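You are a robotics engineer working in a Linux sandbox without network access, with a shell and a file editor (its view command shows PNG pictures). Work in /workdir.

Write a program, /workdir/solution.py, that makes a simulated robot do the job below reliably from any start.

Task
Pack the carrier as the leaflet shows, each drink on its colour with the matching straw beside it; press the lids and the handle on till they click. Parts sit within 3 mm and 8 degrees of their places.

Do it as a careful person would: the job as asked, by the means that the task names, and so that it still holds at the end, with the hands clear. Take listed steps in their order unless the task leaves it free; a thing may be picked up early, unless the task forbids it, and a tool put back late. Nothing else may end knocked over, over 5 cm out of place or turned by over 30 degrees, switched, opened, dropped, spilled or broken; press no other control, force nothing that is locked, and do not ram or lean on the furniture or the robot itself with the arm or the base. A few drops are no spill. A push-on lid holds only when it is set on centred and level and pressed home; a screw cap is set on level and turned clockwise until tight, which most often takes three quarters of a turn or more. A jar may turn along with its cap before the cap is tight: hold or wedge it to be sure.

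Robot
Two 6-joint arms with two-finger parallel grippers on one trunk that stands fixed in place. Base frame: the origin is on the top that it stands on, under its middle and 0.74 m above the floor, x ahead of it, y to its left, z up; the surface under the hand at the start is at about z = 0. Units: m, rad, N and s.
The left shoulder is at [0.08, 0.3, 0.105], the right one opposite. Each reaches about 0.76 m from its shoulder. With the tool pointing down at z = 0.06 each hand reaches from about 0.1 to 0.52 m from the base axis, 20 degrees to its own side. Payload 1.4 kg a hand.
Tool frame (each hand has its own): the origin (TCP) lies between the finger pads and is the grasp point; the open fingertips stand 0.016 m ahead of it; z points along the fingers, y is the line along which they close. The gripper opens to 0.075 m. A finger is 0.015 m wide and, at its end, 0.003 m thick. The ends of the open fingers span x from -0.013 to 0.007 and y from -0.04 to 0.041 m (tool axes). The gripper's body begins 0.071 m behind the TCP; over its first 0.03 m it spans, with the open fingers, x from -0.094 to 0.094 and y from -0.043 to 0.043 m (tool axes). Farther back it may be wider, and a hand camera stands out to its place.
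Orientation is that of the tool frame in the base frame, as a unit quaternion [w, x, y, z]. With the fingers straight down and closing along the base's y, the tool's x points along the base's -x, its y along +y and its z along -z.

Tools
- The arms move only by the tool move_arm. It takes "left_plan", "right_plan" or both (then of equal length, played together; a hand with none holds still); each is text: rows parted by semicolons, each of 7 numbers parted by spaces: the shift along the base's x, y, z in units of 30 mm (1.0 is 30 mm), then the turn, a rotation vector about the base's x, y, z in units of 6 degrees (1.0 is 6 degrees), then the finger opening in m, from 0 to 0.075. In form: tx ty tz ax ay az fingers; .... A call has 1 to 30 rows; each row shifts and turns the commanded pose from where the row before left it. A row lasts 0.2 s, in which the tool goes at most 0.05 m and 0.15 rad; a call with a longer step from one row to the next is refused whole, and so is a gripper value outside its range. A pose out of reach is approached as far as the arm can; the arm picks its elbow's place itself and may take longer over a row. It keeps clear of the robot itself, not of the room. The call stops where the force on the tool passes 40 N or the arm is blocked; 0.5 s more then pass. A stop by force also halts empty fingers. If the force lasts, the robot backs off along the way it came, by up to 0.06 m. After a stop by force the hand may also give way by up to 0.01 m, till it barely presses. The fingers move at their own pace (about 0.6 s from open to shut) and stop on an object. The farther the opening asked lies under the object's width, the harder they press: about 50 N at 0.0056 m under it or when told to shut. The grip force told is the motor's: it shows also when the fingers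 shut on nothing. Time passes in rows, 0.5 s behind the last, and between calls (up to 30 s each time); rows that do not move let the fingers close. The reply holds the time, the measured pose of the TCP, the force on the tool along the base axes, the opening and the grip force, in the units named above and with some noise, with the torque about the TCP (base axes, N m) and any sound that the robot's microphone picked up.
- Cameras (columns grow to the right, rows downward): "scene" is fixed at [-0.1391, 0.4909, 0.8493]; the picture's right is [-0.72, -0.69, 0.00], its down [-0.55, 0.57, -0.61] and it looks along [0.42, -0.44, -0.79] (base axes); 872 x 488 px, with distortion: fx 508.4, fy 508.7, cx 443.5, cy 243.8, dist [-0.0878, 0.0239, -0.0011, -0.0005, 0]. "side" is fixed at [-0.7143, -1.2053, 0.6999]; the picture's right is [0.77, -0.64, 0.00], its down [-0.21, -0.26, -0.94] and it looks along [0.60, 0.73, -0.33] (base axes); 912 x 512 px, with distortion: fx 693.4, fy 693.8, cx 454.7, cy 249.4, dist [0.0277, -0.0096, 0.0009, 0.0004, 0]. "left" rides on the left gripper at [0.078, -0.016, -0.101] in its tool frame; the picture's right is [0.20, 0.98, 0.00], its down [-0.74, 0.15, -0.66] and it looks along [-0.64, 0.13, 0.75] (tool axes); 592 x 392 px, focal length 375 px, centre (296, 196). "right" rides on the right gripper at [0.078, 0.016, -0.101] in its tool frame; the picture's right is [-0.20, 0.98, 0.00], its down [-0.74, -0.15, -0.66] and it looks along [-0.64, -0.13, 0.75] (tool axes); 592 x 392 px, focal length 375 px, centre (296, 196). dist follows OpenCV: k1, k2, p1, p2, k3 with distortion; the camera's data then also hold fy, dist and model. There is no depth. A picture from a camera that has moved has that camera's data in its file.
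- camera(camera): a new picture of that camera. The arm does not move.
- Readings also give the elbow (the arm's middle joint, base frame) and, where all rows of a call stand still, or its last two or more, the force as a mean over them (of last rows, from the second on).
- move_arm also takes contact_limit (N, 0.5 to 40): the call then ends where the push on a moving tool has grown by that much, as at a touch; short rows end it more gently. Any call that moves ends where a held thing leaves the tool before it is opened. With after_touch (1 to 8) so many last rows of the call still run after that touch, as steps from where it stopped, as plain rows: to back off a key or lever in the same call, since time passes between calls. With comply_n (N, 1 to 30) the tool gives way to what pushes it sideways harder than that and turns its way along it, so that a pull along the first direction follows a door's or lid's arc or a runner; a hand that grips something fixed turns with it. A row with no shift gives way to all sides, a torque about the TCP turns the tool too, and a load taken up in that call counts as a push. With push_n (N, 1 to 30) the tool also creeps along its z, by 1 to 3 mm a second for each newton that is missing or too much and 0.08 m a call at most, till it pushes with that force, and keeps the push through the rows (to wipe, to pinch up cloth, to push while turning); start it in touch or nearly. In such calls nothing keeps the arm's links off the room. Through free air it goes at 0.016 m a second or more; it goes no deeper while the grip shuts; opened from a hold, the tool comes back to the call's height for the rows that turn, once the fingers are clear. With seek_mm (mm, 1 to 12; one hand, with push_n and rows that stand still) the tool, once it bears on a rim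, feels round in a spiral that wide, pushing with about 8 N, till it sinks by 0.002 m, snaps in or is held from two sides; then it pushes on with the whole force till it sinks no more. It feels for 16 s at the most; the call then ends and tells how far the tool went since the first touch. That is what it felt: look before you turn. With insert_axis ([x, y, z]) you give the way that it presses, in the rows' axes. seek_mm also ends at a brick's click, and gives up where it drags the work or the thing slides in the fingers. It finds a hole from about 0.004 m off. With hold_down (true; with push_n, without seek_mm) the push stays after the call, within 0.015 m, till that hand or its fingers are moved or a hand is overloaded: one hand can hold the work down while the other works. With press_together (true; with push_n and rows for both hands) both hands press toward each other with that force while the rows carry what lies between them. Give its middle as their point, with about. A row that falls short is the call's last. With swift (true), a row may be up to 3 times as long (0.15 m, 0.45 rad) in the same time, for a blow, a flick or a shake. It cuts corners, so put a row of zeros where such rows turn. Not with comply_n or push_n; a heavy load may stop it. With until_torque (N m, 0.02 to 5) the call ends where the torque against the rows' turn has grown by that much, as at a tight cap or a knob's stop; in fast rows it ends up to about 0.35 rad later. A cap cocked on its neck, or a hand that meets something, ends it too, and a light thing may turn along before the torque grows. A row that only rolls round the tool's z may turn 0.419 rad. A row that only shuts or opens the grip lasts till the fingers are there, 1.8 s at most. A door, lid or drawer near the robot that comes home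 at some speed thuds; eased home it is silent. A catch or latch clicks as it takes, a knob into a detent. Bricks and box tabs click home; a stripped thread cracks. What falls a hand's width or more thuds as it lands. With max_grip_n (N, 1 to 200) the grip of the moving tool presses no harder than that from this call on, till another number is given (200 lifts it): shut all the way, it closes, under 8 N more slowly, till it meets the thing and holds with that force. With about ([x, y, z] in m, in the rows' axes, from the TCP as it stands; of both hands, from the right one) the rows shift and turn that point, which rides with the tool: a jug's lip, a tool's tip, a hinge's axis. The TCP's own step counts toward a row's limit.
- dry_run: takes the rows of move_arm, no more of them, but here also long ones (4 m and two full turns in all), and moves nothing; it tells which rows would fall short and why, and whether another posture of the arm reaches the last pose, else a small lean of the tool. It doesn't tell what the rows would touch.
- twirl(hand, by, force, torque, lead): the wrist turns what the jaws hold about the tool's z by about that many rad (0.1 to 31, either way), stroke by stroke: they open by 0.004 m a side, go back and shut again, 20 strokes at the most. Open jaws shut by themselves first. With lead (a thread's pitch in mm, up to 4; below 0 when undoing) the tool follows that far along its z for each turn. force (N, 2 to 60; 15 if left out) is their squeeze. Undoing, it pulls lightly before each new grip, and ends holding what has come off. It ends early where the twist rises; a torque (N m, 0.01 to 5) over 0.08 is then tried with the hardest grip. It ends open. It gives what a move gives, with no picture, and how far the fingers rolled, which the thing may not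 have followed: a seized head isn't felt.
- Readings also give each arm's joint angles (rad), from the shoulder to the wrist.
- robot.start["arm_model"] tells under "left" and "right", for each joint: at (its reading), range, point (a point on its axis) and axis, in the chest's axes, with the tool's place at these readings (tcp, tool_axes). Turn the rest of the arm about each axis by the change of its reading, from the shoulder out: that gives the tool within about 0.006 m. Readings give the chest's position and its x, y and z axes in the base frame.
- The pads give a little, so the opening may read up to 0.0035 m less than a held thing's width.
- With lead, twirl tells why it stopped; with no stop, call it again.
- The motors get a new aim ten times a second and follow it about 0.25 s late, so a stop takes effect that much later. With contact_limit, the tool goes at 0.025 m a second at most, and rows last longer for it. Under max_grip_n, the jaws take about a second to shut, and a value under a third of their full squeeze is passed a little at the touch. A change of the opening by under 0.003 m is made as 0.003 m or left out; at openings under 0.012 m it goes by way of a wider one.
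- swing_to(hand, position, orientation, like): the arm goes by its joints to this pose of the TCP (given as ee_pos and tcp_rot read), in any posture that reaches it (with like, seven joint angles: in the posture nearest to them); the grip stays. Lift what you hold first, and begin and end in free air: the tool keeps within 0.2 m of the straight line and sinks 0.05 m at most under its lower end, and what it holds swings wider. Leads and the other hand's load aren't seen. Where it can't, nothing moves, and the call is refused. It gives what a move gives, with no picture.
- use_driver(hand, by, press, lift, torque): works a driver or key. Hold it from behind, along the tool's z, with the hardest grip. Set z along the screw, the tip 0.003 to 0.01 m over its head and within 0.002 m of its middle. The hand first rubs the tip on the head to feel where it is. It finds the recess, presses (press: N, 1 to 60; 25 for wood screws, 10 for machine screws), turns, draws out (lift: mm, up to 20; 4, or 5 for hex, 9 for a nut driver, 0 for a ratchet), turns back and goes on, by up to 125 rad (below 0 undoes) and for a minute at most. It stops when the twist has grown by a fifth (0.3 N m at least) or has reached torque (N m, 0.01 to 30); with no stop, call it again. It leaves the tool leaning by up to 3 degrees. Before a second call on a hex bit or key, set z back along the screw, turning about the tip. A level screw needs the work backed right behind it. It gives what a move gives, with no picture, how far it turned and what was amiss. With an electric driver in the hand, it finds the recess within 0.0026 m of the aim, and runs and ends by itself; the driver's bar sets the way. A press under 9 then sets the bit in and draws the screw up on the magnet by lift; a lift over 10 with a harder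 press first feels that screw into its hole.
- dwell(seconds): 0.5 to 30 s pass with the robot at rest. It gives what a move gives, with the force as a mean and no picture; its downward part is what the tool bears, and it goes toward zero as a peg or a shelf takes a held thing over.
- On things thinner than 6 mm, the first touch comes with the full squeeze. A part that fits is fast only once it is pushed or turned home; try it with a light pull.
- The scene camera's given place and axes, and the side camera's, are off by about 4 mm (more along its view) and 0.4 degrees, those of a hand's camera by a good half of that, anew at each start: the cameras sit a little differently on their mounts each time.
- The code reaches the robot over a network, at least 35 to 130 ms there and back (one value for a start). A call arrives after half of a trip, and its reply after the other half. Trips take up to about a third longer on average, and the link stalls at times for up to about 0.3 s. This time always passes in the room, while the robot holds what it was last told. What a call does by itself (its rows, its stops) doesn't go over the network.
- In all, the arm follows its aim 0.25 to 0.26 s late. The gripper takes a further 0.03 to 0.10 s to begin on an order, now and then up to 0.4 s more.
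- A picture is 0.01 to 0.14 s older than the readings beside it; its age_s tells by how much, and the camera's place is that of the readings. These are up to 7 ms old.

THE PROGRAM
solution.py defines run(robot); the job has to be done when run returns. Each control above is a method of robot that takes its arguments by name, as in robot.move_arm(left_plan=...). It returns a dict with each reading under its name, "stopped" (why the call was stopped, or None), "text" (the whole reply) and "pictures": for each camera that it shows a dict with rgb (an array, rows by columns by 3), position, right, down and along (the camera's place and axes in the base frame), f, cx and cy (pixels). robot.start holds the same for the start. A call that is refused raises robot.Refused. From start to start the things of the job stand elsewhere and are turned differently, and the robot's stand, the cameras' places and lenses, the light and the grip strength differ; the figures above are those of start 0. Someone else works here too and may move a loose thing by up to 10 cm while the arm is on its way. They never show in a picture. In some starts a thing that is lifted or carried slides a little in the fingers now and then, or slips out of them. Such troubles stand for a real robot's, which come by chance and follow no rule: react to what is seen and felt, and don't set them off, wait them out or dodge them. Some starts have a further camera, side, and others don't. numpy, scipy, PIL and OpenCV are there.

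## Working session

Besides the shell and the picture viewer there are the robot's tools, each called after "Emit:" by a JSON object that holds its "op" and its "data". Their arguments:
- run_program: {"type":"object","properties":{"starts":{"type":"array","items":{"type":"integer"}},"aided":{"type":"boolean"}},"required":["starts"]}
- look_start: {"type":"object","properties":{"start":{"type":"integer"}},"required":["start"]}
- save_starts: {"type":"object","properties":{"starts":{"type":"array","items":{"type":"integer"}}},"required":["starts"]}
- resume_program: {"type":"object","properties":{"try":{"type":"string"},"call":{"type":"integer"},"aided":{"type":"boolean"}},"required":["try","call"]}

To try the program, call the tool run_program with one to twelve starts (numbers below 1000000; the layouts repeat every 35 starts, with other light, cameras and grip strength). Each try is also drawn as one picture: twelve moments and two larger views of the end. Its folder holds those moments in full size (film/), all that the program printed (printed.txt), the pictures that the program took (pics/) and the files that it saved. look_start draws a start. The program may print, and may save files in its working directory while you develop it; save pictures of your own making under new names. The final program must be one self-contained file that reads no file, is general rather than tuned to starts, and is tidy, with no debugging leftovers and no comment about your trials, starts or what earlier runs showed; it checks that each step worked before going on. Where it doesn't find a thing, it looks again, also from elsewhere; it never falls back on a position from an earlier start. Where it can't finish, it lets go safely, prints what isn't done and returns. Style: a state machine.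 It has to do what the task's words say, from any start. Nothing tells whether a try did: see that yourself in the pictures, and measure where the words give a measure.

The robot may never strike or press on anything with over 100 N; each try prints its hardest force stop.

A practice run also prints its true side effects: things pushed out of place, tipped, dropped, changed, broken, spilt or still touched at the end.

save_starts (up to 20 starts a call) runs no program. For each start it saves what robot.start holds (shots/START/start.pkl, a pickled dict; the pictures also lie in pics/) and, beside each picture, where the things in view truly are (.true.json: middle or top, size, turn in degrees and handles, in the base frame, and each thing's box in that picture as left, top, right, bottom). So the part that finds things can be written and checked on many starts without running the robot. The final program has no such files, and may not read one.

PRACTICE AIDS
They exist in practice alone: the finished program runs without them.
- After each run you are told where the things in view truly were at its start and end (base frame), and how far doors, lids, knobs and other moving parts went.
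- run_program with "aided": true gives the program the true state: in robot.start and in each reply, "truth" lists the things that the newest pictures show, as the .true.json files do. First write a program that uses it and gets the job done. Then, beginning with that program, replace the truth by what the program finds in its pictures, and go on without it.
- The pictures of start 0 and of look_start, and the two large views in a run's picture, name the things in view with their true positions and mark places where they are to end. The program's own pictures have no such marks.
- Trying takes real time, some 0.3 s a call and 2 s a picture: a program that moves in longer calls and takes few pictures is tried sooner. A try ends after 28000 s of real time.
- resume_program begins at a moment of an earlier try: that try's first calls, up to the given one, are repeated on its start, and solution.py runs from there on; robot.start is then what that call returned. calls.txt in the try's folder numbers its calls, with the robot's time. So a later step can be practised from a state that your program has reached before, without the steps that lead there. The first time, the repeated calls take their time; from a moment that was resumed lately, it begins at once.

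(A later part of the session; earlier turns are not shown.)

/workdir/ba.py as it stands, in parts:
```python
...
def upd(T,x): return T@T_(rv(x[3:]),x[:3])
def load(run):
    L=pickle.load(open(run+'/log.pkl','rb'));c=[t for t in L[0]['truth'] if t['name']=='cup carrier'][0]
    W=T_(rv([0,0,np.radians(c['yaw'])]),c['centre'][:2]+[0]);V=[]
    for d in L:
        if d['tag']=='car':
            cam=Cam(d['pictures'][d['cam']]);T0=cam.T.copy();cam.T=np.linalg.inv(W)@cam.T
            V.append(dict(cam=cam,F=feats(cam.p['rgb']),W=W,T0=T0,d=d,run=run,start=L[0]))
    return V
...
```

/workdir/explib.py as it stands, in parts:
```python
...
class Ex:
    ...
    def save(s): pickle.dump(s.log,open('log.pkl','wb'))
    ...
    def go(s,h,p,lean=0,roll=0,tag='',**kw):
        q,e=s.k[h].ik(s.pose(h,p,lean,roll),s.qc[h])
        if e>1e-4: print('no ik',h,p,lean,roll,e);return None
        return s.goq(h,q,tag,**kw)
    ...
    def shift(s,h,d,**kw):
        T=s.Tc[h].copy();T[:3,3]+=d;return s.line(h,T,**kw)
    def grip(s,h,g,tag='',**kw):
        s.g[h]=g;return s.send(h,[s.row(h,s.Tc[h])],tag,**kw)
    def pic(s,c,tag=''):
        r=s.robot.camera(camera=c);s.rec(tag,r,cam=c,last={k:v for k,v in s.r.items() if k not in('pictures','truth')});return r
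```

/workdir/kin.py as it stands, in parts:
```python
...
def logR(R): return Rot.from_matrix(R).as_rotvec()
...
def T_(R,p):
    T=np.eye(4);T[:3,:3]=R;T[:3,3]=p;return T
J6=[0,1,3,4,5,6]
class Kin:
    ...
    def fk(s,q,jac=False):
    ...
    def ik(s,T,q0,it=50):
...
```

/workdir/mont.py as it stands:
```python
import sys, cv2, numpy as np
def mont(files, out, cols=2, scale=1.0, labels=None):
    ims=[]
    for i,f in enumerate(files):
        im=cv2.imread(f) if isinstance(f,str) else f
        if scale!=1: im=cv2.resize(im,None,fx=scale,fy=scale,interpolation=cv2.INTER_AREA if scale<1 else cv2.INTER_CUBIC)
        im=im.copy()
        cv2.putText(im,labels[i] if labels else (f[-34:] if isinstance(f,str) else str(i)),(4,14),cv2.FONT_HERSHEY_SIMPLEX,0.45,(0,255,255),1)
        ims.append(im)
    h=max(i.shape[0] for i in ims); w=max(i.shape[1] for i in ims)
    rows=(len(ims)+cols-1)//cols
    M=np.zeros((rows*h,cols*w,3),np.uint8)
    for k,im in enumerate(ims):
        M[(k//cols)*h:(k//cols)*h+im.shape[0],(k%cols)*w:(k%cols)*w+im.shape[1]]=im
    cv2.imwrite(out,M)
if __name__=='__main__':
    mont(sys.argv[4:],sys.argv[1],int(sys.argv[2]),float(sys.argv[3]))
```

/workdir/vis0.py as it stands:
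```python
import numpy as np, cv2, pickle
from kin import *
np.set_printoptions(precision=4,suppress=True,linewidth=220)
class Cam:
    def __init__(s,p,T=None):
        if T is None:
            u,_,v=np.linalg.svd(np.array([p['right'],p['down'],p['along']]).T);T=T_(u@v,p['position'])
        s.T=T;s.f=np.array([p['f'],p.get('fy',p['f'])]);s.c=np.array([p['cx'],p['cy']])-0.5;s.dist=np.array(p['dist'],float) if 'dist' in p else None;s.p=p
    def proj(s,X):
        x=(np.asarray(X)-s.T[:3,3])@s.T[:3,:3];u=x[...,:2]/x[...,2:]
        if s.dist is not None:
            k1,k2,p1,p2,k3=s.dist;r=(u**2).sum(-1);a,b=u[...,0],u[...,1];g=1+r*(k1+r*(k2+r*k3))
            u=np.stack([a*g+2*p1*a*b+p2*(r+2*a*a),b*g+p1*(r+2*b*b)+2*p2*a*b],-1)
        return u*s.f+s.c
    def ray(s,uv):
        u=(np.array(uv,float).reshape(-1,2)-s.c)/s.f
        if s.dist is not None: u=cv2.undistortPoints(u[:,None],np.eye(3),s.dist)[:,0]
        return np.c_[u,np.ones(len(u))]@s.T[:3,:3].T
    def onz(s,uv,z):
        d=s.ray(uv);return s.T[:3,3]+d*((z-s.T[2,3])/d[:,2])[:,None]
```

View /workdir/view/m1.png

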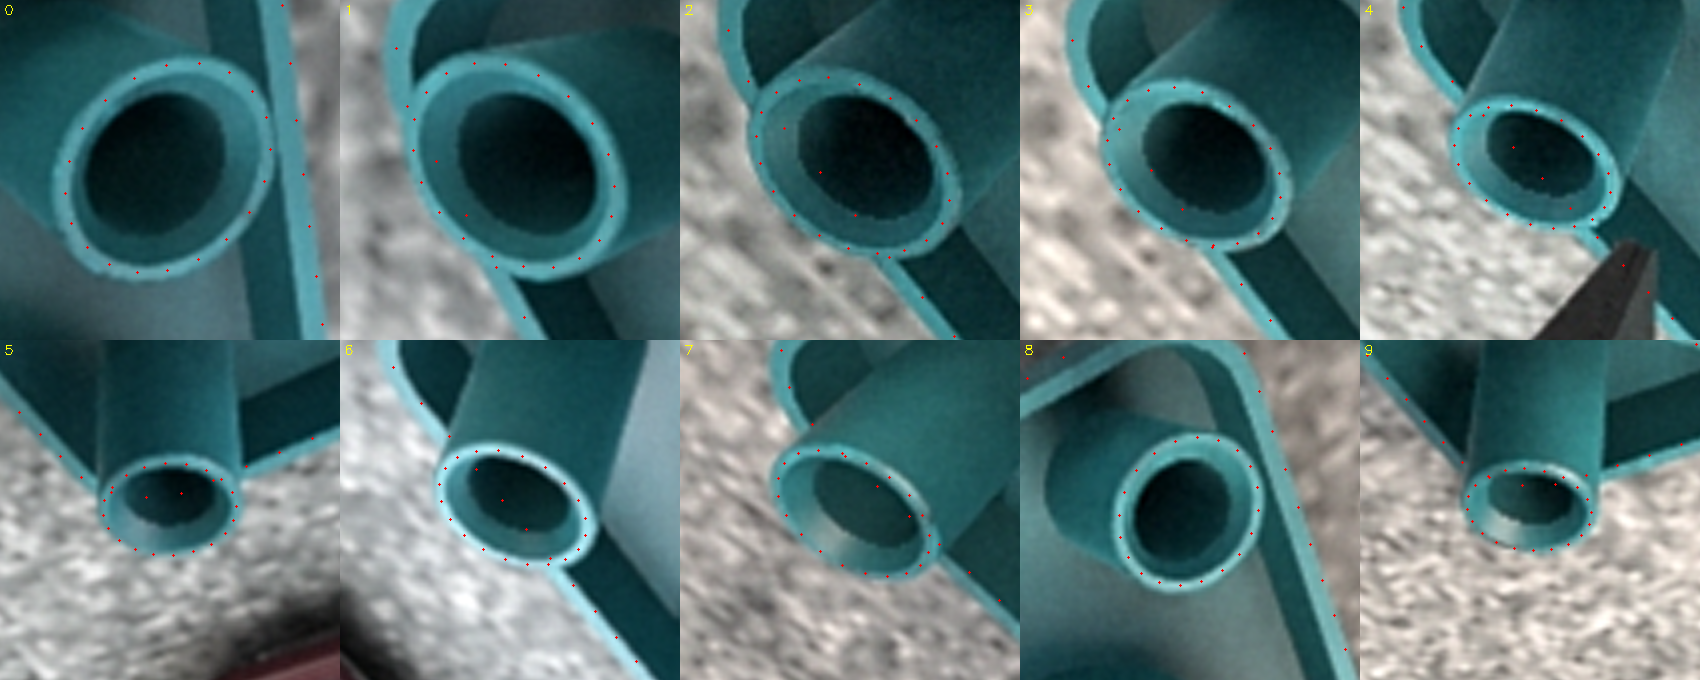

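```bash
cd /workdir; cat > an2.py <<'E'
from ba import *
g,V=pickle.load(open('ba2.pkl','rb'))
np.set_printoptions(precision=1)
for run in sorted(set(v['run'] for v in V)):
    U=[v for v in V if v['run']==run and v['n']>150];k=Kin(U[0]['start']['arm_model']['left'],np.array([0,0,.105]))
    D=[]
    for v in U:
        l=v['d']['last'];q=np.array(l['left_joint angles'])[J6];T,J,P=k.fk(q,True)
        Tt=v['cam'].T.copy();Tt[:3,3]=(Tt[:3,3]-[0,0,.043])*.992+[0,0,.043];Tt=v['W']@Tt
        X=np.linalg.inv(T)@v['T0']
        Ttool=Tt@np.linalg.inv(X)
        e=np.r_[Ttool[:3,3]-T[:3,3],logR(Ttool[:3,:3]@T[:3,:3].T)]
        dq=np.linalg.solve(J,e)
        print(np.round(q,2).tolist(),e[:3]*1000,np.degrees(e[3:]),'dq',dq*1000,'lag',((v['d']['qc']['left']-q)*1000).astype(int),X[:3,3]*1000)
        D.append((q,Tt,v['T0'],v['d']['qc']['left']-q))
    print()
E
python3 an2.py
```

```text
[0.65, 0.46, 1.1, 1.49, 1.58, 0.0] [  6.9  10.6 -13.1] [2.1 3.8 3.5] dq [-41.6  65.4 -36.8  45.9  -9.   20.2] lag [  0  18 -25  44  -7  -2] [  76.6  -16.5 -101.1]
[0.81, 0.24, 1.37, 1.49, 1.58, 0.0] [  7.7  11.7 -13.1] [3.1 3.7 3.5] dq [-52.5  58.2  -8.2  35.   -9.2   8.8] lag [  8 -14  15 -15  -5  -2] [  77.3  -16.8 -100.4]
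[0.92, 0.31, 1.5, 1.49, 1.57, 0.0] [ 10.4  12.7 -11. ] [3.6 2.7 3.8] dq [-60.2  56.4  -5.8  27.8  -1.1   5.8] lag [  9  10  21 -10   3  -1] [  77.6  -16.5 -100.8]
[0.87, 0.37, 1.57, 1.37, 1.57, 0.0] [ 8.5 12.3 -9.1] [3.6 3.  3.5] dq [-53.   65.2 -26.4  42.9  -0.8   8.6] lag [  0  12  17 -24   1   0] [  76.9  -16.4 -100.1]
[0.78, 0.24, 1.5, 1.43, 1.58, -0.74] [  2.    7.  -13.7] [2.7 3.3 3.7] dq [-29.9  59.9  -9.8  24.8  -8.1  34.4] lag [  0 -20 -11  11  -5 -32] [  77.5  -15.  -100.9]
[0.72, 0.24, 1.48, 1.43, 1.58, -1.58] [ -3.7   7.7 -14.9] [2.3 3.8 3.4] dq [-17.   46.4  -0.1  29.7 -13.7  42.6] lag [ -5   2 -25  11  -7 -34] [  78.2  -14.8 -101. ]
[0.64, 0.45, 1.3, 1.41, 1.58, -1.62] [ -5.    7.8 -14.8] [1.9 3.9 3.4] dq [-14.5  48.  -13.1  40.5 -14.5  44.2] lag [ -6  11 -21  -2  -9 -12] [  77.8  -15.8 -101.9]
[0.78, 0.3, 1.64, 1.24, 1.58, -1.77] [ -4.1  14.5 -14.9] [2.9 3.8 3.8] dq [-26.1  44.9  -0.9  39.9 -11.6  40.1] lag [ -2 -21  11 -26  -5 -28] [  77.8  -14.3 -100.7]
[0.94, 0.12, 1.84, 1.19, 1.57, -1.62] [ -0.3  16.2 -14.2] [4.  3.7 3.3] dq [-37.5  52.7  -3.5  44.6 -11.3  19.2] lag [  3 -14   4 -11  -3  21] [  77.7  -15.9 -100.8]
[0.8, 0.28, 1.65, 1.21, 1.57, -0.03] [  8.3  11.3 -11. ] [2.8 3.6 2.9] dq [-52.1  70.5 -33.9  42.5 -11.7  -1.3] lag [ -4  13 -20  15  -3  33] [  77.3  -18.  -100.9]
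[0.54, 0.28, 1.65, 1.21, 1.58, 1.61] [  3.   17.4 -11.8] [1.4 4.6 3.3] dq [-57.1  46.2 -10.4  45.1 -20.4   0.5] lag [ -6  26 -35  19  -9   8] [  78.7  -16.4 -101.3]
[0.52, 0.49, 1.22, 1.39, 1.58, 1.63] [  3.3  17.1 -13. ] [1.4 4.4 3.3] dq [-47.1  44.9 -16.6  51.4 -16.5  10.7] lag [ -6  25 -28  46  -9  10] [  78.3  -15.1 -100.2]
[0.65, 0.48, 1.18, 1.49, 1.58, 0.98] [  9.2  16.5 -12.8] [2.4 4.1 3.8] dq [-56.9  56.6 -23.   48.  -10.3  10.2] lag [  6 -21 -11  29  -5 -28] [  78.8  -15.8 -101. ]
[0.74, 0.07, 1.45, 1.29, 1.58, 0.03] [  7.3  10.6 -17.2] [2.2 4.4 3. ] dq [-52.9  54.9  -0.5  29.  -22.1   7.3] lag [  5 -17  16 -21 -12 -25] [  77.5  -16.  -101. ]
[0.85, -0.1, 1.94, 1.0, 1.58, -0.0] [  7.4  13.6 -16.1] [3.2 4.6 2.9] dq [-67.9  69.9 -10.1  36.1 -27.6  -8.8] lag [ 18 -17  16 -45  -7   2] [ 76.3 -16.6 -99.5]

[0.65, 0.46, 1.1, 1.49, 1.58, 0.0] [-1.3 11.8 -2.3] [2.  4.1 3.6] dq [-33.1  48.2 -55.2  85.3 -11.5  31.8] lag [  4  19 -26  44  -9  -3] [  78.5  -15.6 -101.3]
[0.81, 0.24, 1.37, 1.5, 1.58, 0.0] [ 0.2 13.5 -1.1] [3.2 3.9 3.7] dq [-40.7  43.4 -37.7  81.5  -9.4  23.9] lag [  5 -13  14 -17  -5  -5] [  78.3  -16.1 -100.2]
[0.93, 0.31, 1.51, 1.48, 1.57, 0.0] [ 4.7 13.9  2.2] [3.7 2.7 4. ] dq [-49.7  40.1 -35.7  75.3  -3.   19.1] lag [ 0 12  4 -1  1 -5] [  78.3  -15.9 -100.8]
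[0.88, 0.37, 1.58, 1.36, 1.57, 0.0] [ 2.6 13.2  3.8] [3.7 3.2 3.7] dq [-42.8  44.7 -48.3  89.3  -4.5  20.6] lag [ -7  13  10 -17   1  -5] [  77.7  -15.5 -100.2]
[0.78, 0.23, 1.5, 1.43, 1.58, -0.73] [-1.3 12.5 -1.7] [2.7 3.3 4.1] dq [-34.7  38.9 -31.5  66.8  -7.1  36.1] lag [ -6 -17 -13  11  -5 -36] [  79.2  -14.4 -101. ]
[0.72, 0.23, 1.47, 1.44, 1.58, -1.58] [-0.5 14.6 -3.4] [2.4 3.6 4. ] dq [-37.2  44.1 -42.8  74.8 -10.1  32.3] lag [ -5   6 -15   4  -7 -34] [  78.8  -15.4 -100.8]
[0.63, 0.45, 1.3, 1.4, 1.58, -1.63] [-2.9 14.8 -3.6] [2.1 4.  3.6] dq [-31.3  44.7 -52.4  86.2 -11.5  31.8] lag [  0  14 -26   0  -7  -5] [  78.8  -15.7 -101.7]
[0.77, 0.3, 1.64, 1.23, 1.57, -1.78] [ 0.4 20.6 -3.1] [3.2 3.9 4.3] dq [-46.3  40.5 -42.4  89.4  -8.2  28. ] lag [  6 -25   9 -17  -3 -19] [  78.6  -15.1 -100.8]
[0.93, 0.13, 1.84, 1.19, 1.57, -1.62] [ 5.3 21.1 -3.1] [3.8 3.5 3.2] dq [-61.5  39.8 -33.8  83.6 -10.   -5.9] lag [  6 -19   8  -9  -2  23] [  78.5  -17.  -100.4]
[0.8, 0.28, 1.64, 1.21, 1.57, -0.03] [ 1.  13.1  0.6] [2.9 3.7 2.7] dq [-39.6  42.1 -43.2  81.4 -10.7   7.6] lag [ -4  10 -13   7  -2  29] [  78.2  -16.9 -101. ]
[0.65, 0.13, 1.84, 1.19, 1.58, 1.57] [ 3.2  9.5 -2. ] [2.  4.4 2.9] dq [-42.4  55.5 -50.6  77.2 -19.2   7.4] lag [ -5 -16  11  -7  -5  30] [  78.   -16.8 -101.6]
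[0.53, 0.29, 1.62, 1.21, 1.58, 1.61] [ 3.6  7.2 -0.9] [1.2 4.2 3.4] dq [-31.7  57.1 -69.3  86.9 -19.2  28.7] lag [ -4  14 -12  15  -7   8] [  77.6  -16.3 -101. ]
[0.52, 0.5, 1.21, 1.39, 1.58, 1.63] [ 5.3  6.3 -1.8] [0.9 4.  3.4] dq [-27.5  68.4 -95.4  95.  -19.5  33.3] lag [ -5  24 -23  43  -7   9] [  77.4  -14.9 -101. ]
[0.65, 0.48, 1.17, 1.49, 1.57, 0.98] [ 3.6  9.1 -2.7] [2.4 4.3 4.5] dq [-34.   65.9 -77.4  96.5 -11.8  43.8] lag [  6 -28  -1  29  -3 -28] [  78.1  -14.6 -101.7]
[0.75, 0.07, 1.45, 1.29, 1.58, 0.03] [-3.1 13.7 -8.4] [2.3 4.8 3.5] dq [-39.1  31.6 -12.4  68.9 -19.   30.2] lag [  0 -16  15 -20 -14 -31] [  78.1  -14.8 -100.8]
[0.87, -0.09, 1.94, 1.0, 1.58, 0.01] [-1.9 18.3 -7.1] [3.5 4.9 3.1] dq [-53.6  36.6 -16.7  81.5 -24.4   8. ] lag [  4 -22  15 -41 -10 -14] [ 76.9 -15.6 -99.8]

[0.34, 0.3, 1.37, 1.44, 1.58, 0.0] [ 4.5 -6.4 -7.1] [-2.1 -3.1 -1.1] dq [  6.8 -39.1  71.1 -94.5 -17.5 -11.1] lag [  4 -25  -7  16  -9  -4] [  79.   -16.2 -101.6]
[0.44, 0.01, 1.62, 1.45, 1.57, -0.01] [ 3.8 -7.9 -6.8] [-2.4 -2.5 -1.1] dq [ 11.1 -29.7  50.7 -77.7 -19.   -7.1] lag [  9 -15  23  -1  -3  10] [  78.2  -16.6 -100.8]
[0.53, 0.04, 1.82, 1.44, 1.58, -0.01] [  3.3  -7.4 -10.5] [-2.9 -2.4 -0.6] dq [  6.6 -27.7  50.1 -84.  -22.6  -7.8] lag [ 12   9  11 -14  -9  14] [  77.5  -17.  -100.7]
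[0.41, 0.37, 1.6, 1.44, 1.58, 0.0] [  2.2  -6.1 -12. ] [-2.8 -2.6 -0.7] dq [  5.4 -30.7  64.5 -94.7 -23.6 -13.6] lag [ -4  12 -19   0 -10   0] [  77.7  -16.5 -101.4]
[0.48, 0.16, 1.88, 1.3, 1.58, -0.01] [  1.8  -5.7 -10.1] [-2.5 -2.  -0.6] dq [  5.8 -23.   48.5 -77.2 -20.2  -8.7] lag [ 10 -19  15 -28  -5   7] [ 77.1 -16.5 -99.8]
[0.42, 0.06, 1.7, 1.4, 1.57, -0.72] [  2.1 -13.3  -7.9] [-2.5 -2.7 -0.3] dq [ 28.1 -29.4  51.1 -82.9 -21.4  22. ] lag [ -8 -13 -17  16  -3 -36] [  78.6  -15.3 -101.5]
[0.4, 0.08, 1.65, 1.41, 1.58, -1.56] [ -3.3 -13.8  -6.3] [-2.6 -2.4 -0.3] dq [ 33.6 -45.3  69.7 -80.5 -25.1  28.4] lag [ -4  16 -25  10  -5 -34] [  78.2  -15.3 -101.1]
[0.35, 0.31, 1.5, 1.35, 1.58, -1.62] [ -4.4 -12.5  -6.5] [-2.3 -2.2 -1.1] dq [ 26.5 -50.4  87.4 -86.7 -24.    6.7] lag [  0  16 -32  -2  -5  -5] [  77.5  -15.9 -101.2]
[0.48, 0.12, 1.84, 1.22, 1.57, -1.76] [ -5.9 -11.   -5.5] [-2.3 -1.6 -0.6] dq [ 29.2 -39.2  62.4 -66.8 -22.9  17.4] lag [  2 -12  11 -33  -3 -17] [  78.   -14.3 -100.9]
[0.61, -0.1, 2.06, 1.18, 1.57, -1.59] [ -4.7 -14.3  -6.3] [-2.7 -2.1 -1.3] dq [ 47.1 -36.4  54.8 -74.9 -17.6  24. ] lag [ 0 -8 10 -2 -2 23] [  77.7  -16.7 -100.9]
[0.44, 0.06, 1.9, 1.19, 1.57, -0.04] [ 3.6 -7.1 -7. ] [-2.5 -2.4 -2. ] dq [ 10.2 -25.   43.8 -75.1 -21.1 -24.3] lag [ -1  12 -15 -10  -2  35] [  77.9  -18.4 -100.9]
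[0.26, -0.1, 2.06, 1.18, 1.58, 1.53] [-2.2 -0.7 -3.6] [-2.  -3.  -1.9] dq [ -8.7 -55.5  67.4 -72.4 -20.8 -41.8] lag [-5 -6  7  4 -5 31] [  78.6  -17.2 -101.1]
[0.2, 0.12, 1.84, 1.19, 1.58, 1.59] [-3.7 -0.1 -3. ] [-1.8 -3.3 -1.4] dq [ -7.4 -63.9  86.7 -85.8 -18.3 -32.7] lag [ -4  18 -19  -3  -5  15] [  78.5  -16.8 -101.2]
[0.22, 0.31, 1.47, 1.32, 1.58, 1.62] [-0.3  1.1 -2.4] [-2.  -3.6 -1. ] dq [ -12.8  -65.6  103.  -105.8  -21.9  -29.5] lag [  4  21 -16  35  -5   8] [ 78.6 -15.  -99.5]
[0.33, 0.23, 1.48, 1.43, 1.57, 0.96] [ 1.5 -1.3 -5.9] [-2.2 -2.8 -0.3] dq [ -7.4 -50.9  83.3 -91.9 -20.  -13.1] lag [  6 -17   5  11  -3 -29] [  78.9  -15.3 -101. ]
[0.39, -0.14, 1.65, 1.3, 1.56, 0.03] [ 2.9 -7.1 -1.8] [-2.3 -2.5 -0.9] dq [  6.8 -33.7  44.7 -66.7 -22.5  -2. ] lag [  8  -7   9 -16   6 -27] [  78.3  -15.3 -100.4]
[0.49, -0.36, 2.13, 1.07, 1.56, -0.0] [ 0.7 -6.2 -2.6] [-1.6 -1.6 -1.6] dq [ 14.1 -22.6  29.1 -43.9 -15.4  -9.5] lag [  3  -3  10 -46   8   2] [ 76.1 -16.8 -99.4]
```

```bash
cd /workdir; cat > an3.py <<'E'
from ba import *
g,V=pickle.load(open('ba2.pkl','rb'))
np.set_printoptions(precision=1)
Rx=np.array([[0.2030,0.9792,0],[-0.7387,0.1531,-0.6564],[-0.6427,0.1332,0.7544]]).T;u,_,w=np.linalg.svd(Rx);X=T_(u@w,[.078,-.0162,-.101])
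def grav(k,q):
    T,J,P=k.fk(q,True);A=J[3:].T
    com=[(1,(P[1]+P[2])/2,1.2),(2,(P[2]+P[3])/2,1.0),(3,P[4],.4),(4,P[5],.4),(5,T[:3,3]+T[:3,:3]@[.05,0,-.1],.7)]
    return np.array([sum(m*9.81*np.cross(c-P[j],[0,0,-1])@A[j] for i,c,m in com if i>=j) for j in range(6)])
for run in sorted(set(v['run'] for v in V)):
    U=[v for v in V if v['run']==run and v['n']>150];k=Kin(U[0]['start']['arm_model']['left'],np.array([0,0,.105]))
    D=[]
    for v in U:
        q,_=k.ik(v['T0']@np.linalg.inv(X),v['d']['qc']['left'])
        D.append((q,v['cam'].T,v['W'],v['d']['qc']['left']-q,grav(k,q)))
    def res(x,use):
        r=[]
        for q,Tc,W,lag,gr in D:
            dq=x[:6]+use[0]*x[12:18]*gr+use[1]*x[18:24]*np.tanh(lag/.008)+use[2]*(x[28:34]*np.sin(q)+x[34:40]*np.cos(q))
            T=upd(k.fk(q+dq),x[6:12])@X
            Tt=Tc.copy();Tt[:3,3]=(Tt[:3,3]-[0,0,.043])*(.992+x[27])+[0,0,.043];Tt=upd(W,np.array([x[24],x[25],0,0,0,x[26]]))@Tt
            E=np.linalg.inv(T@np.linalg.inv(X))@Tt@np.linalg.inv(X)
            r.append(np.r_[E[:3,3]*1000,np.degrees(logR(E[:3,:3]))*4])
        return np.r_[np.ravel(r),x/np.array([.08]*6+[.005]*3+[.01]*3+[.01]*6+[.01]*6+[.0005,.0005,.006,.02]+[.02]*12)*.5]
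    print(run)
    for use in[(0,0,0),(1,0,0),(0,1,0),(1,1,0),(1,0,1),(1,1,1)]:
        r=least_squares(res,np.zeros(40),args=(use,),x_scale=.01);R=r.fun[:-40].reshape(-1,6)
        x=r.x*1000
        print(use,'rms',np.round(np.sqrt((R**2).mean(0))/[1,1,1,4,4,4],2).tolist(),'dq',x[:6],'he',x[6:12],'g',x[12:18],'bl',x[18:24],x[24:28])
    print(x[28:40])
print(np.array([d[4] for d in D]))
E
python3 an3.py
```

```text
runs/005_start2
(0, 0, 0) rms [1.52, 0.97, 1.55, 0.29, 0.28, 0.24] dq [-40.1  26.   23.8  30.1 -14.9  54.4] he [-3.3  1.2 -4.7 -2.4  1.4 -1.1] g [ 0. -0.  0. -0.  0. -0.] bl [-0. -0.  0. -0.  0.  0.] [ 3.7 -1.2 35.9 32.2]
(1, 0, 0) rms [1.52, 1.01, 0.8, 0.25, 0.18, 0.24] dq [-40.   66.9  -0.2  38.3 -15.5  59.9] he [-3.2  1.5 -3.  -3.6  1.4 -1.2] g [ 0.  -4.2  1.2  4.7  3.1 -2.3] bl [ 0. -0.  0. -0. -0.  0.] [ 1.9 -0.1 41.5 27.9]
(0, 1, 0) rms [1.06, 0.85, 1.15, 0.21, 0.21, 0.19] dq [-41.8  34.2   9.1  38.4 -11.1  40.6] he [-3.4  1.  -2.7 -2.8 -0.  -0.8] g [-0.  0.  0.  0. -0. -0.] bl [-3.9 -2.   4.5 -0.5  6.3 -3.3] [ 2.2 -0.7 24.1 27.8]
(1, 1, 0) rms [1.07, 0.92, 0.71, 0.19, 0.19, 0.2] dq [-41.7  58.7  -6.8  44.3 -12.1  45.4] he [-3.5  1.3 -1.1 -3.6  0.2 -0.9] g [ 0.  -2.8  1.1  4.4  0.7 -6. ] bl [-4.2 -0.9  2.9 -1.4  5.6 -3.3] [ 1.5 -0.2 29.  23.8]
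(1, 0, 1) rms [1.17, 0.77, 0.78, 0.21, 0.15, 0.25] dq [-36.6  13.6  75.7  71.  -14.2  49.3] he [-0.2  0.6 -2.7 -4.3  8.3 -0.9] g [ -0.    7.1 -14.5  19.8  12.4  -1.6] bl [-0. -0. -0. -0. -0. -0.] [ 1.1  0.1 30.8 51.7]
(1, 1, 1) rms [0.85, 0.71, 0.67, 0.16, 0.14, 0.15] dq [-56.3  10.4  70.6  68.8 -11.8  40.6] he [-1.5  0.7 -1.1 -4.2  5.2 -0.8] g [ -0.    6.4 -12.1  16.1   7.4  -2.5] bl [-2.9 -1.5  2.2 -1.5  4.5 -4.8] [ 0.9  0.  22.2 40.7]
[  2.6 -44.9 -25.9  -6.8  -0.7   3.2  17.1  -2.7 -33.8 -26.    0.8  -4.2]
runs/005_start37
(0, 0, 0) rms [1.55, 1.38, 1.51, 0.32, 0.32, 0.46] dq [-37.8  26.1  23.4  29.4 -14.4  58.9] he [  4.8  -2.  -15.6  -0.6   4.7  -0.6] g [ 0.  0. -0.  0. -0. -0.] bl [ 0. -0.  0. -0.  0. -0.] [ 4.  -1.4 34.2 29.7]
(1, 0, 0) rms [1.53, 1.43, 0.85, 0.3, 0.21, 0.46] dq [-37.6  63.6   2.7  34.7 -14.6  63.7] he [  5.3  -1.7 -14.5  -1.2   7.5  -0.7] g [-0.  -4.   1.1  5.8  7.9 -6.6] bl [ 0. -0.  0.  0.  0.  0.] [ 2.4 -0.4 39.1 26.5]
(0, 1, 0) rms [0.98, 1.24, 1.14, 0.22, 0.21, 0.27] dq [-38.2  32.9   1.6  45.5 -12.   51.9] he [  4.9  -2.1 -12.6  -1.    3.7  -0.4] g [-0. -0.  0. -0. -0.  0.] bl [-3.4 -1.9  4.  -3.2  4.8 -7.1] [ 2.8 -0.8 29.3 31.7]
(1, 1, 0) rms [0.94, 1.22, 0.82, 0.25, 0.2, 0.27] dq [-38.   50.   -3.1  45.8 -12.2  54.8] he [  5.3  -1.9 -12.2  -1.3   6.5  -0.5] g [ 0.  -2.1  0.2  3.8  6.6 -9. ] bl [-3.6 -1.2  2.5 -3.6  4.7 -7.1] [ 2.3 -0.5 32.2 29.3]
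(1, 0, 1) rms [1.2, 1.24, 0.83, 0.28, 0.19, 0.44] dq [-32.   41.8  68.5  73.8 -13.3  54. ] he [  8.7  -2.7 -14.5  -1.4  14.2  -0.4] g [ -0.    6.  -13.4  19.7  17.4  -5.7] bl [ 0. -0. -0.  0. -0.  0.] [ 1.7 -0.3 29.5 51.7]
(1, 1, 1) rms [0.66, 0.96, 0.71, 0.24, 0.15, 0.22] dq [-54.4  29.1  70.5  79.7 -11.2  49.8] he [  7.2  -2.6 -13.3  -1.5  11.3  -0.3] g [  0.    6.3 -12.5  15.4  13.1  -5. ] bl [ -3.5  -1.7   1.4  -3.8   4.5 -10. ] [ 1.5 -0.3 24.2 43.8]
[  4.  -46.7 -20.6 -20.   -0.7   4.2  17.9 -24.5 -32.2 -32.2  -1.7  -7.3]
runs/005_start5
(0, 0, 0) rms [1.04, 1.04, 1.51, 0.24, 0.33, 0.48] dq [ 10.6 -31.8  66.3 -90.  -19.9 -15.4] he [-5.2  1.1 -3.5  2.9 -0.9  0. ] g [-0.  0. -0.  0.  0. -0.] bl [ 0. -0. -0. -0.  0. -0.] [-4.3  1.6 -9.2  4.9]
(1, 0, 0) rms [0.94, 0.94, 1.08, 0.27, 0.35, 0.48] dq [ 10.6 -53.3  90.2 -82.5 -19.6 -16.6] he [-3.4  1.  -1.2  3.7 10.9  0.1] g [-0.   2.2 -5.3 17.2 20.4 -4.7] bl [-0. -0.  0.  0.  0.  0.] [ -2.8   0.9 -10.6   4.9]
(0, 1, 0) rms [1.03, 0.85, 1.44, 0.19, 0.28, 0.28] dq [ 10.1 -32.8  53.3 -76.4 -20.8 -17.3] he [-5.3  1.1  0.   2.1 -1.4  0.1] g [-0.  0.  0. -0. -0. -0.] bl [-4.  -0.9 -1.2 -5.  -1.1 -7.8] [ -4.3   1.6 -10.7   4.7]
(1, 1, 0) rms [0.97, 0.73, 0.94, 0.2, 0.3, 0.28] dq [ 10.  -59.3  67.3 -61.7 -20.8 -19.5] he [-3.6  1.1  4.1  2.7  9.9  0.1] g [-0.   2.9 -4.4 17.9 17.9  1.2] bl [-3.8 -1.3 -0.5 -5.6 -1.5 -7.7] [ -2.7   0.9 -13.    4.5]
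(1, 0, 1) rms [0.91, 0.89, 0.82, 0.25, 0.28, 0.45] dq [ 28.9 -47.1  43.3  -4.9 -17.9 -16. ] he [-3.9  1.1  9.   4.4  9.7  0.1] g [-0.   1.3 -3.5  9.4 17.5 -3.7] bl [ 0. -0. -0.  0. -0. -0.] [-1.6  0.5 -8.9  2.2]
(1, 1, 1) rms [0.7, 0.78, 0.75, 0.22, 0.25, 0.28] dq [  2.6 -36.2  50.8  -4.1 -18.5 -16.9] he [-5.5  1.3 10.5  3.8  6.3  0. ] g [-0.  -1.2 -0.1  7.1 12.3  1.4] bl [-4.3 -0.4  0.7 -3.8 -0.5 -7.8] [ -1.8   0.5 -10.1  -8.8]
[  1.8  19.  -11.  -55.3  -1.2  -0.2   6.9  -6.9  26.6  41.3  -1.2  -0.5]
[[ 0.   6.8  4.5 -0.4 -0.   0. ]
 [ 0.   4.6  4.5 -0.4 -0.   0. ]
 [ 0.   4.5  4.2 -0.8 -0.   0. ]
 [ 0.   6.9  4.  -0.9 -0.   0. ]
 [ 0.   5.3  4.  -0.8 -0.   0. ]
 [ 0.   5.   4.6 -0.4 -0.4 -0. ]
 [ 0.   5.7  5.1  0.2 -0.6 -0. ]
 [ 0.   7.5  5.1  0.2 -0.6 -0. ]
 [ 0.   6.1  5.1  0.2 -0.6 -0. ]
 [ 0.   4.3  5.1  0.2 -0.6 -0. ]
 [ 0.   4.9  4.4 -0.5 -0.   0. ]
 [ 0.   4.2  5.   0.1  0.6 -0. ]
 [ 0.   6.   5.1  0.2  0.6  0. ]
 [ 0.   7.7  5.2  0.2  0.6 -0. ]
 [ 0.   6.5  4.7 -0.2  0.5  0. ]
 [ 0.   3.7  4.8  0.1  0.  -0. ]
 [ 0.   2.1  5.   0.1  0.  -0. ]]
```

```bash
cd /workdir; cat > e2.py <<'E'
def run(robot):
    x=Ex(robot);L,R='left','right'
    th=robot.start['truth']
    def P(h,p,lean,roll,tag):
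        if x.go(h,p,lean,roll) is not None:
            x.robot.dwell(seconds=0.5);x.pic(h,tag)
    x.shift(R,[-.03,0,0.02]);
    P(R,[0.33,-0.27,0.17],5,0,'rt');P(R,[0.25,-0.25,0.16],0,0,'rt');P(R,[0.25,-0.25,0.08],0,0,'rt');P(R,[0.3,-0.25,0.06],0,0,'rt');P(R,[0.38,-0.25,0.07],0,0,'rt')
    P(R,[0.36,-0.25,0.13],20,0,'rt');P(R,[0.33,-0.27,0.15],0,80,'rt');P(R,[0.33,-0.24,0.1],0,80,'rt');P(R,[0.3,-0.24,0.17],0,-80,'rt');P(R,[0.36,-0.33,0.24],25,0,'rt')
    P(L,[0.38,0.33,0.17],10,0,'lt');P(L,[0.28,0.35,0.17],0,0,'lt');P(L,[0.22,0.35,0.14],0,0,'lt');P(L,[0.38,0.36,0.12],0,0,'lt');P(L,[0.3,0.26,0.14],0,-80,'lt');P(L,[0.4,0.3,0.13],0,-80,'lt');P(L,[0.3,0.42,0.14],0,80,'lt')
    P(L,[0.36,0.25,0.2],20,0,'lt');P(L,[0.42,0.1,0.15],25,0,'leaf');P(L,[0.42,0.1,0.22],35,0,'leaf')
    x.go(L,[0.3,0.08,0.16],5,0)
    x.go(R,[0.3,-0.2,0.22],20,0)
    x.go(R,[0.27,-0.13,0.17],35,0)
    for lean,roll in[(5,0),(5,45),(5,90),(5,-45),(5,-90),(60,0),(60,90),(60,-90)]:
        x.go(L,[0.3,0.08,0.16] if lean<10 else [.36,.07,.25],lean,roll);x.pic(R,'hand');x.pic('scene','hand')
    x.go(L,[0.3,0.08,0.16],5,0)
    for g in(0.06,0.045,0.03,0.015,0.0,0.075):
        x.grip(L,g);x.grip(R,g);x.pic(L,'fing');x.pic(R,'fing')
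    x.save()
E
cat kin.py explib.py e2.py > solution.py
```

```text
(no output)
```

Emit:
{"op": "run_program", "data": {"starts": [2], "aided": true}}

```text
start 2: the program ran to its end; ended at 110 s after 113 calls; force stops 0; side effects: none; picture: runs/006_start2/film.png
truly, at the start (base frame, m): cup carrier middle [0.342, 0.084, 0.022], turned 171.0 degrees; jelly drink middle [0.245, 0.293, 0.046], turned -85.0 degrees; wide straw middle [0.47, -0.285, 0.078], turned -90.0 degrees; jelly drink middle [0.321, 0.415, 0.046], turned -85.0 degrees; wide straw middle [0.47, -0.195, 0.078], turned -90.0 degrees; jelly drink middle [0.33, 0.3, 0.046], turned -85.0 degrees; wide straw middle [0.47, -0.33, 0.078], turned -90.0 degrees; jelly drink middle [0.236, 0.408, 0.046], turned -85.0 degrees; wide straw middle [0.47, -0.24, 0.078], turned -90.0 degrees; tall ice pack middle [0.416, 0.422, 0.038], turned -85.0 degrees; syrup bottle middle [0.425, 0.308, 0.039], turned -85.0 degrees; drink lid middle [0.265, -0.207, 0.014], turned -90.0 degrees; drink lid middle [0.265, -0.295, 0.014], turned -90.0 degrees; drink lid middle [0.36, -0.207, 0.014], turned -90.0 degrees; drink lid middle [0.36, -0.295, 0.014], turned -90.0 degrees; carrier handle middle [0.38, -0.38, 0.074], turned -90.0 degrees
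truly, at the end (base frame, m): cup carrier middle [0.342, 0.084, 0.022], turned 171.0 degrees; jelly drink middle [0.245, 0.293, 0.046], turned -85.0 degrees; wide straw middle [0.478, -0.287, 0.078], turned -91.0 degrees; jelly drink middle [0.321, 0.415, 0.046], turned -85.0 degrees; wide straw middle [0.479, -0.197, 0.078], turned -91.0 degrees; jelly drink middle [0.33, 0.3, 0.046], turned -85.0 degrees; wide straw middle [0.477, -0.332, 0.078], turned -91.0 degrees; jelly drink middle [0.236, 0.408, 0.046], turned -85.0 degrees; wide straw middle [0.478, -0.243, 0.078], turned -91.0 degrees; tall ice pack middle [0.416, 0.422, 0.038], turned -85.0 degrees; syrup bottle middle [0.425, 0.308, 0.039], turned -85.0 degrees; drink lid middle [0.273, -0.207, 0.014], turned -91.0 degrees; drink lid middle [0.273, -0.295, 0.014], turned -91.0 degrees; drink lid middle [0.368, -0.208, 0.014], turned -91.0 degrees; drink lid middle [0.368, -0.296, 0.014], turned -91.0 degrees; carrier handle middle [0.387, -0.381, 0.074], turned -91.0 degrees
```

```bash
cd /workdir; cat > tags.py <<'E'
import pickle,sys
from mont import mont
def pics(run,tag,cam=None):
    L=pickle.load(open(run+'/log.pkl','rb'))
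    return [(i,d) for i,d in enumerate(L) if d['tag']==tag and d['pictures'] and (cam is None or d['cam']==cam)]
if __name__=='__main__':
    D=pics(sys.argv[1],sys.argv[2],sys.argv[5] if len(sys.argv)>5 else None)
    mont([d['pictures'][d['cam']]['rgb'][...,::-1] for i,d in D],'view/m1.png',int(sys.argv[3]),float(sys.argv[4]),[str(i) for i,d in D])
E
python3 tags.py runs/006_start2 rt 3 1; cp view/m1.png view/m2.png; python3 tags.py runs/006_start2 hand 3 1 right; cp view/m1.png view/m3.png;  python3 tags.py runs/006_start2 lt 3 1
```

```text
(no output)
```

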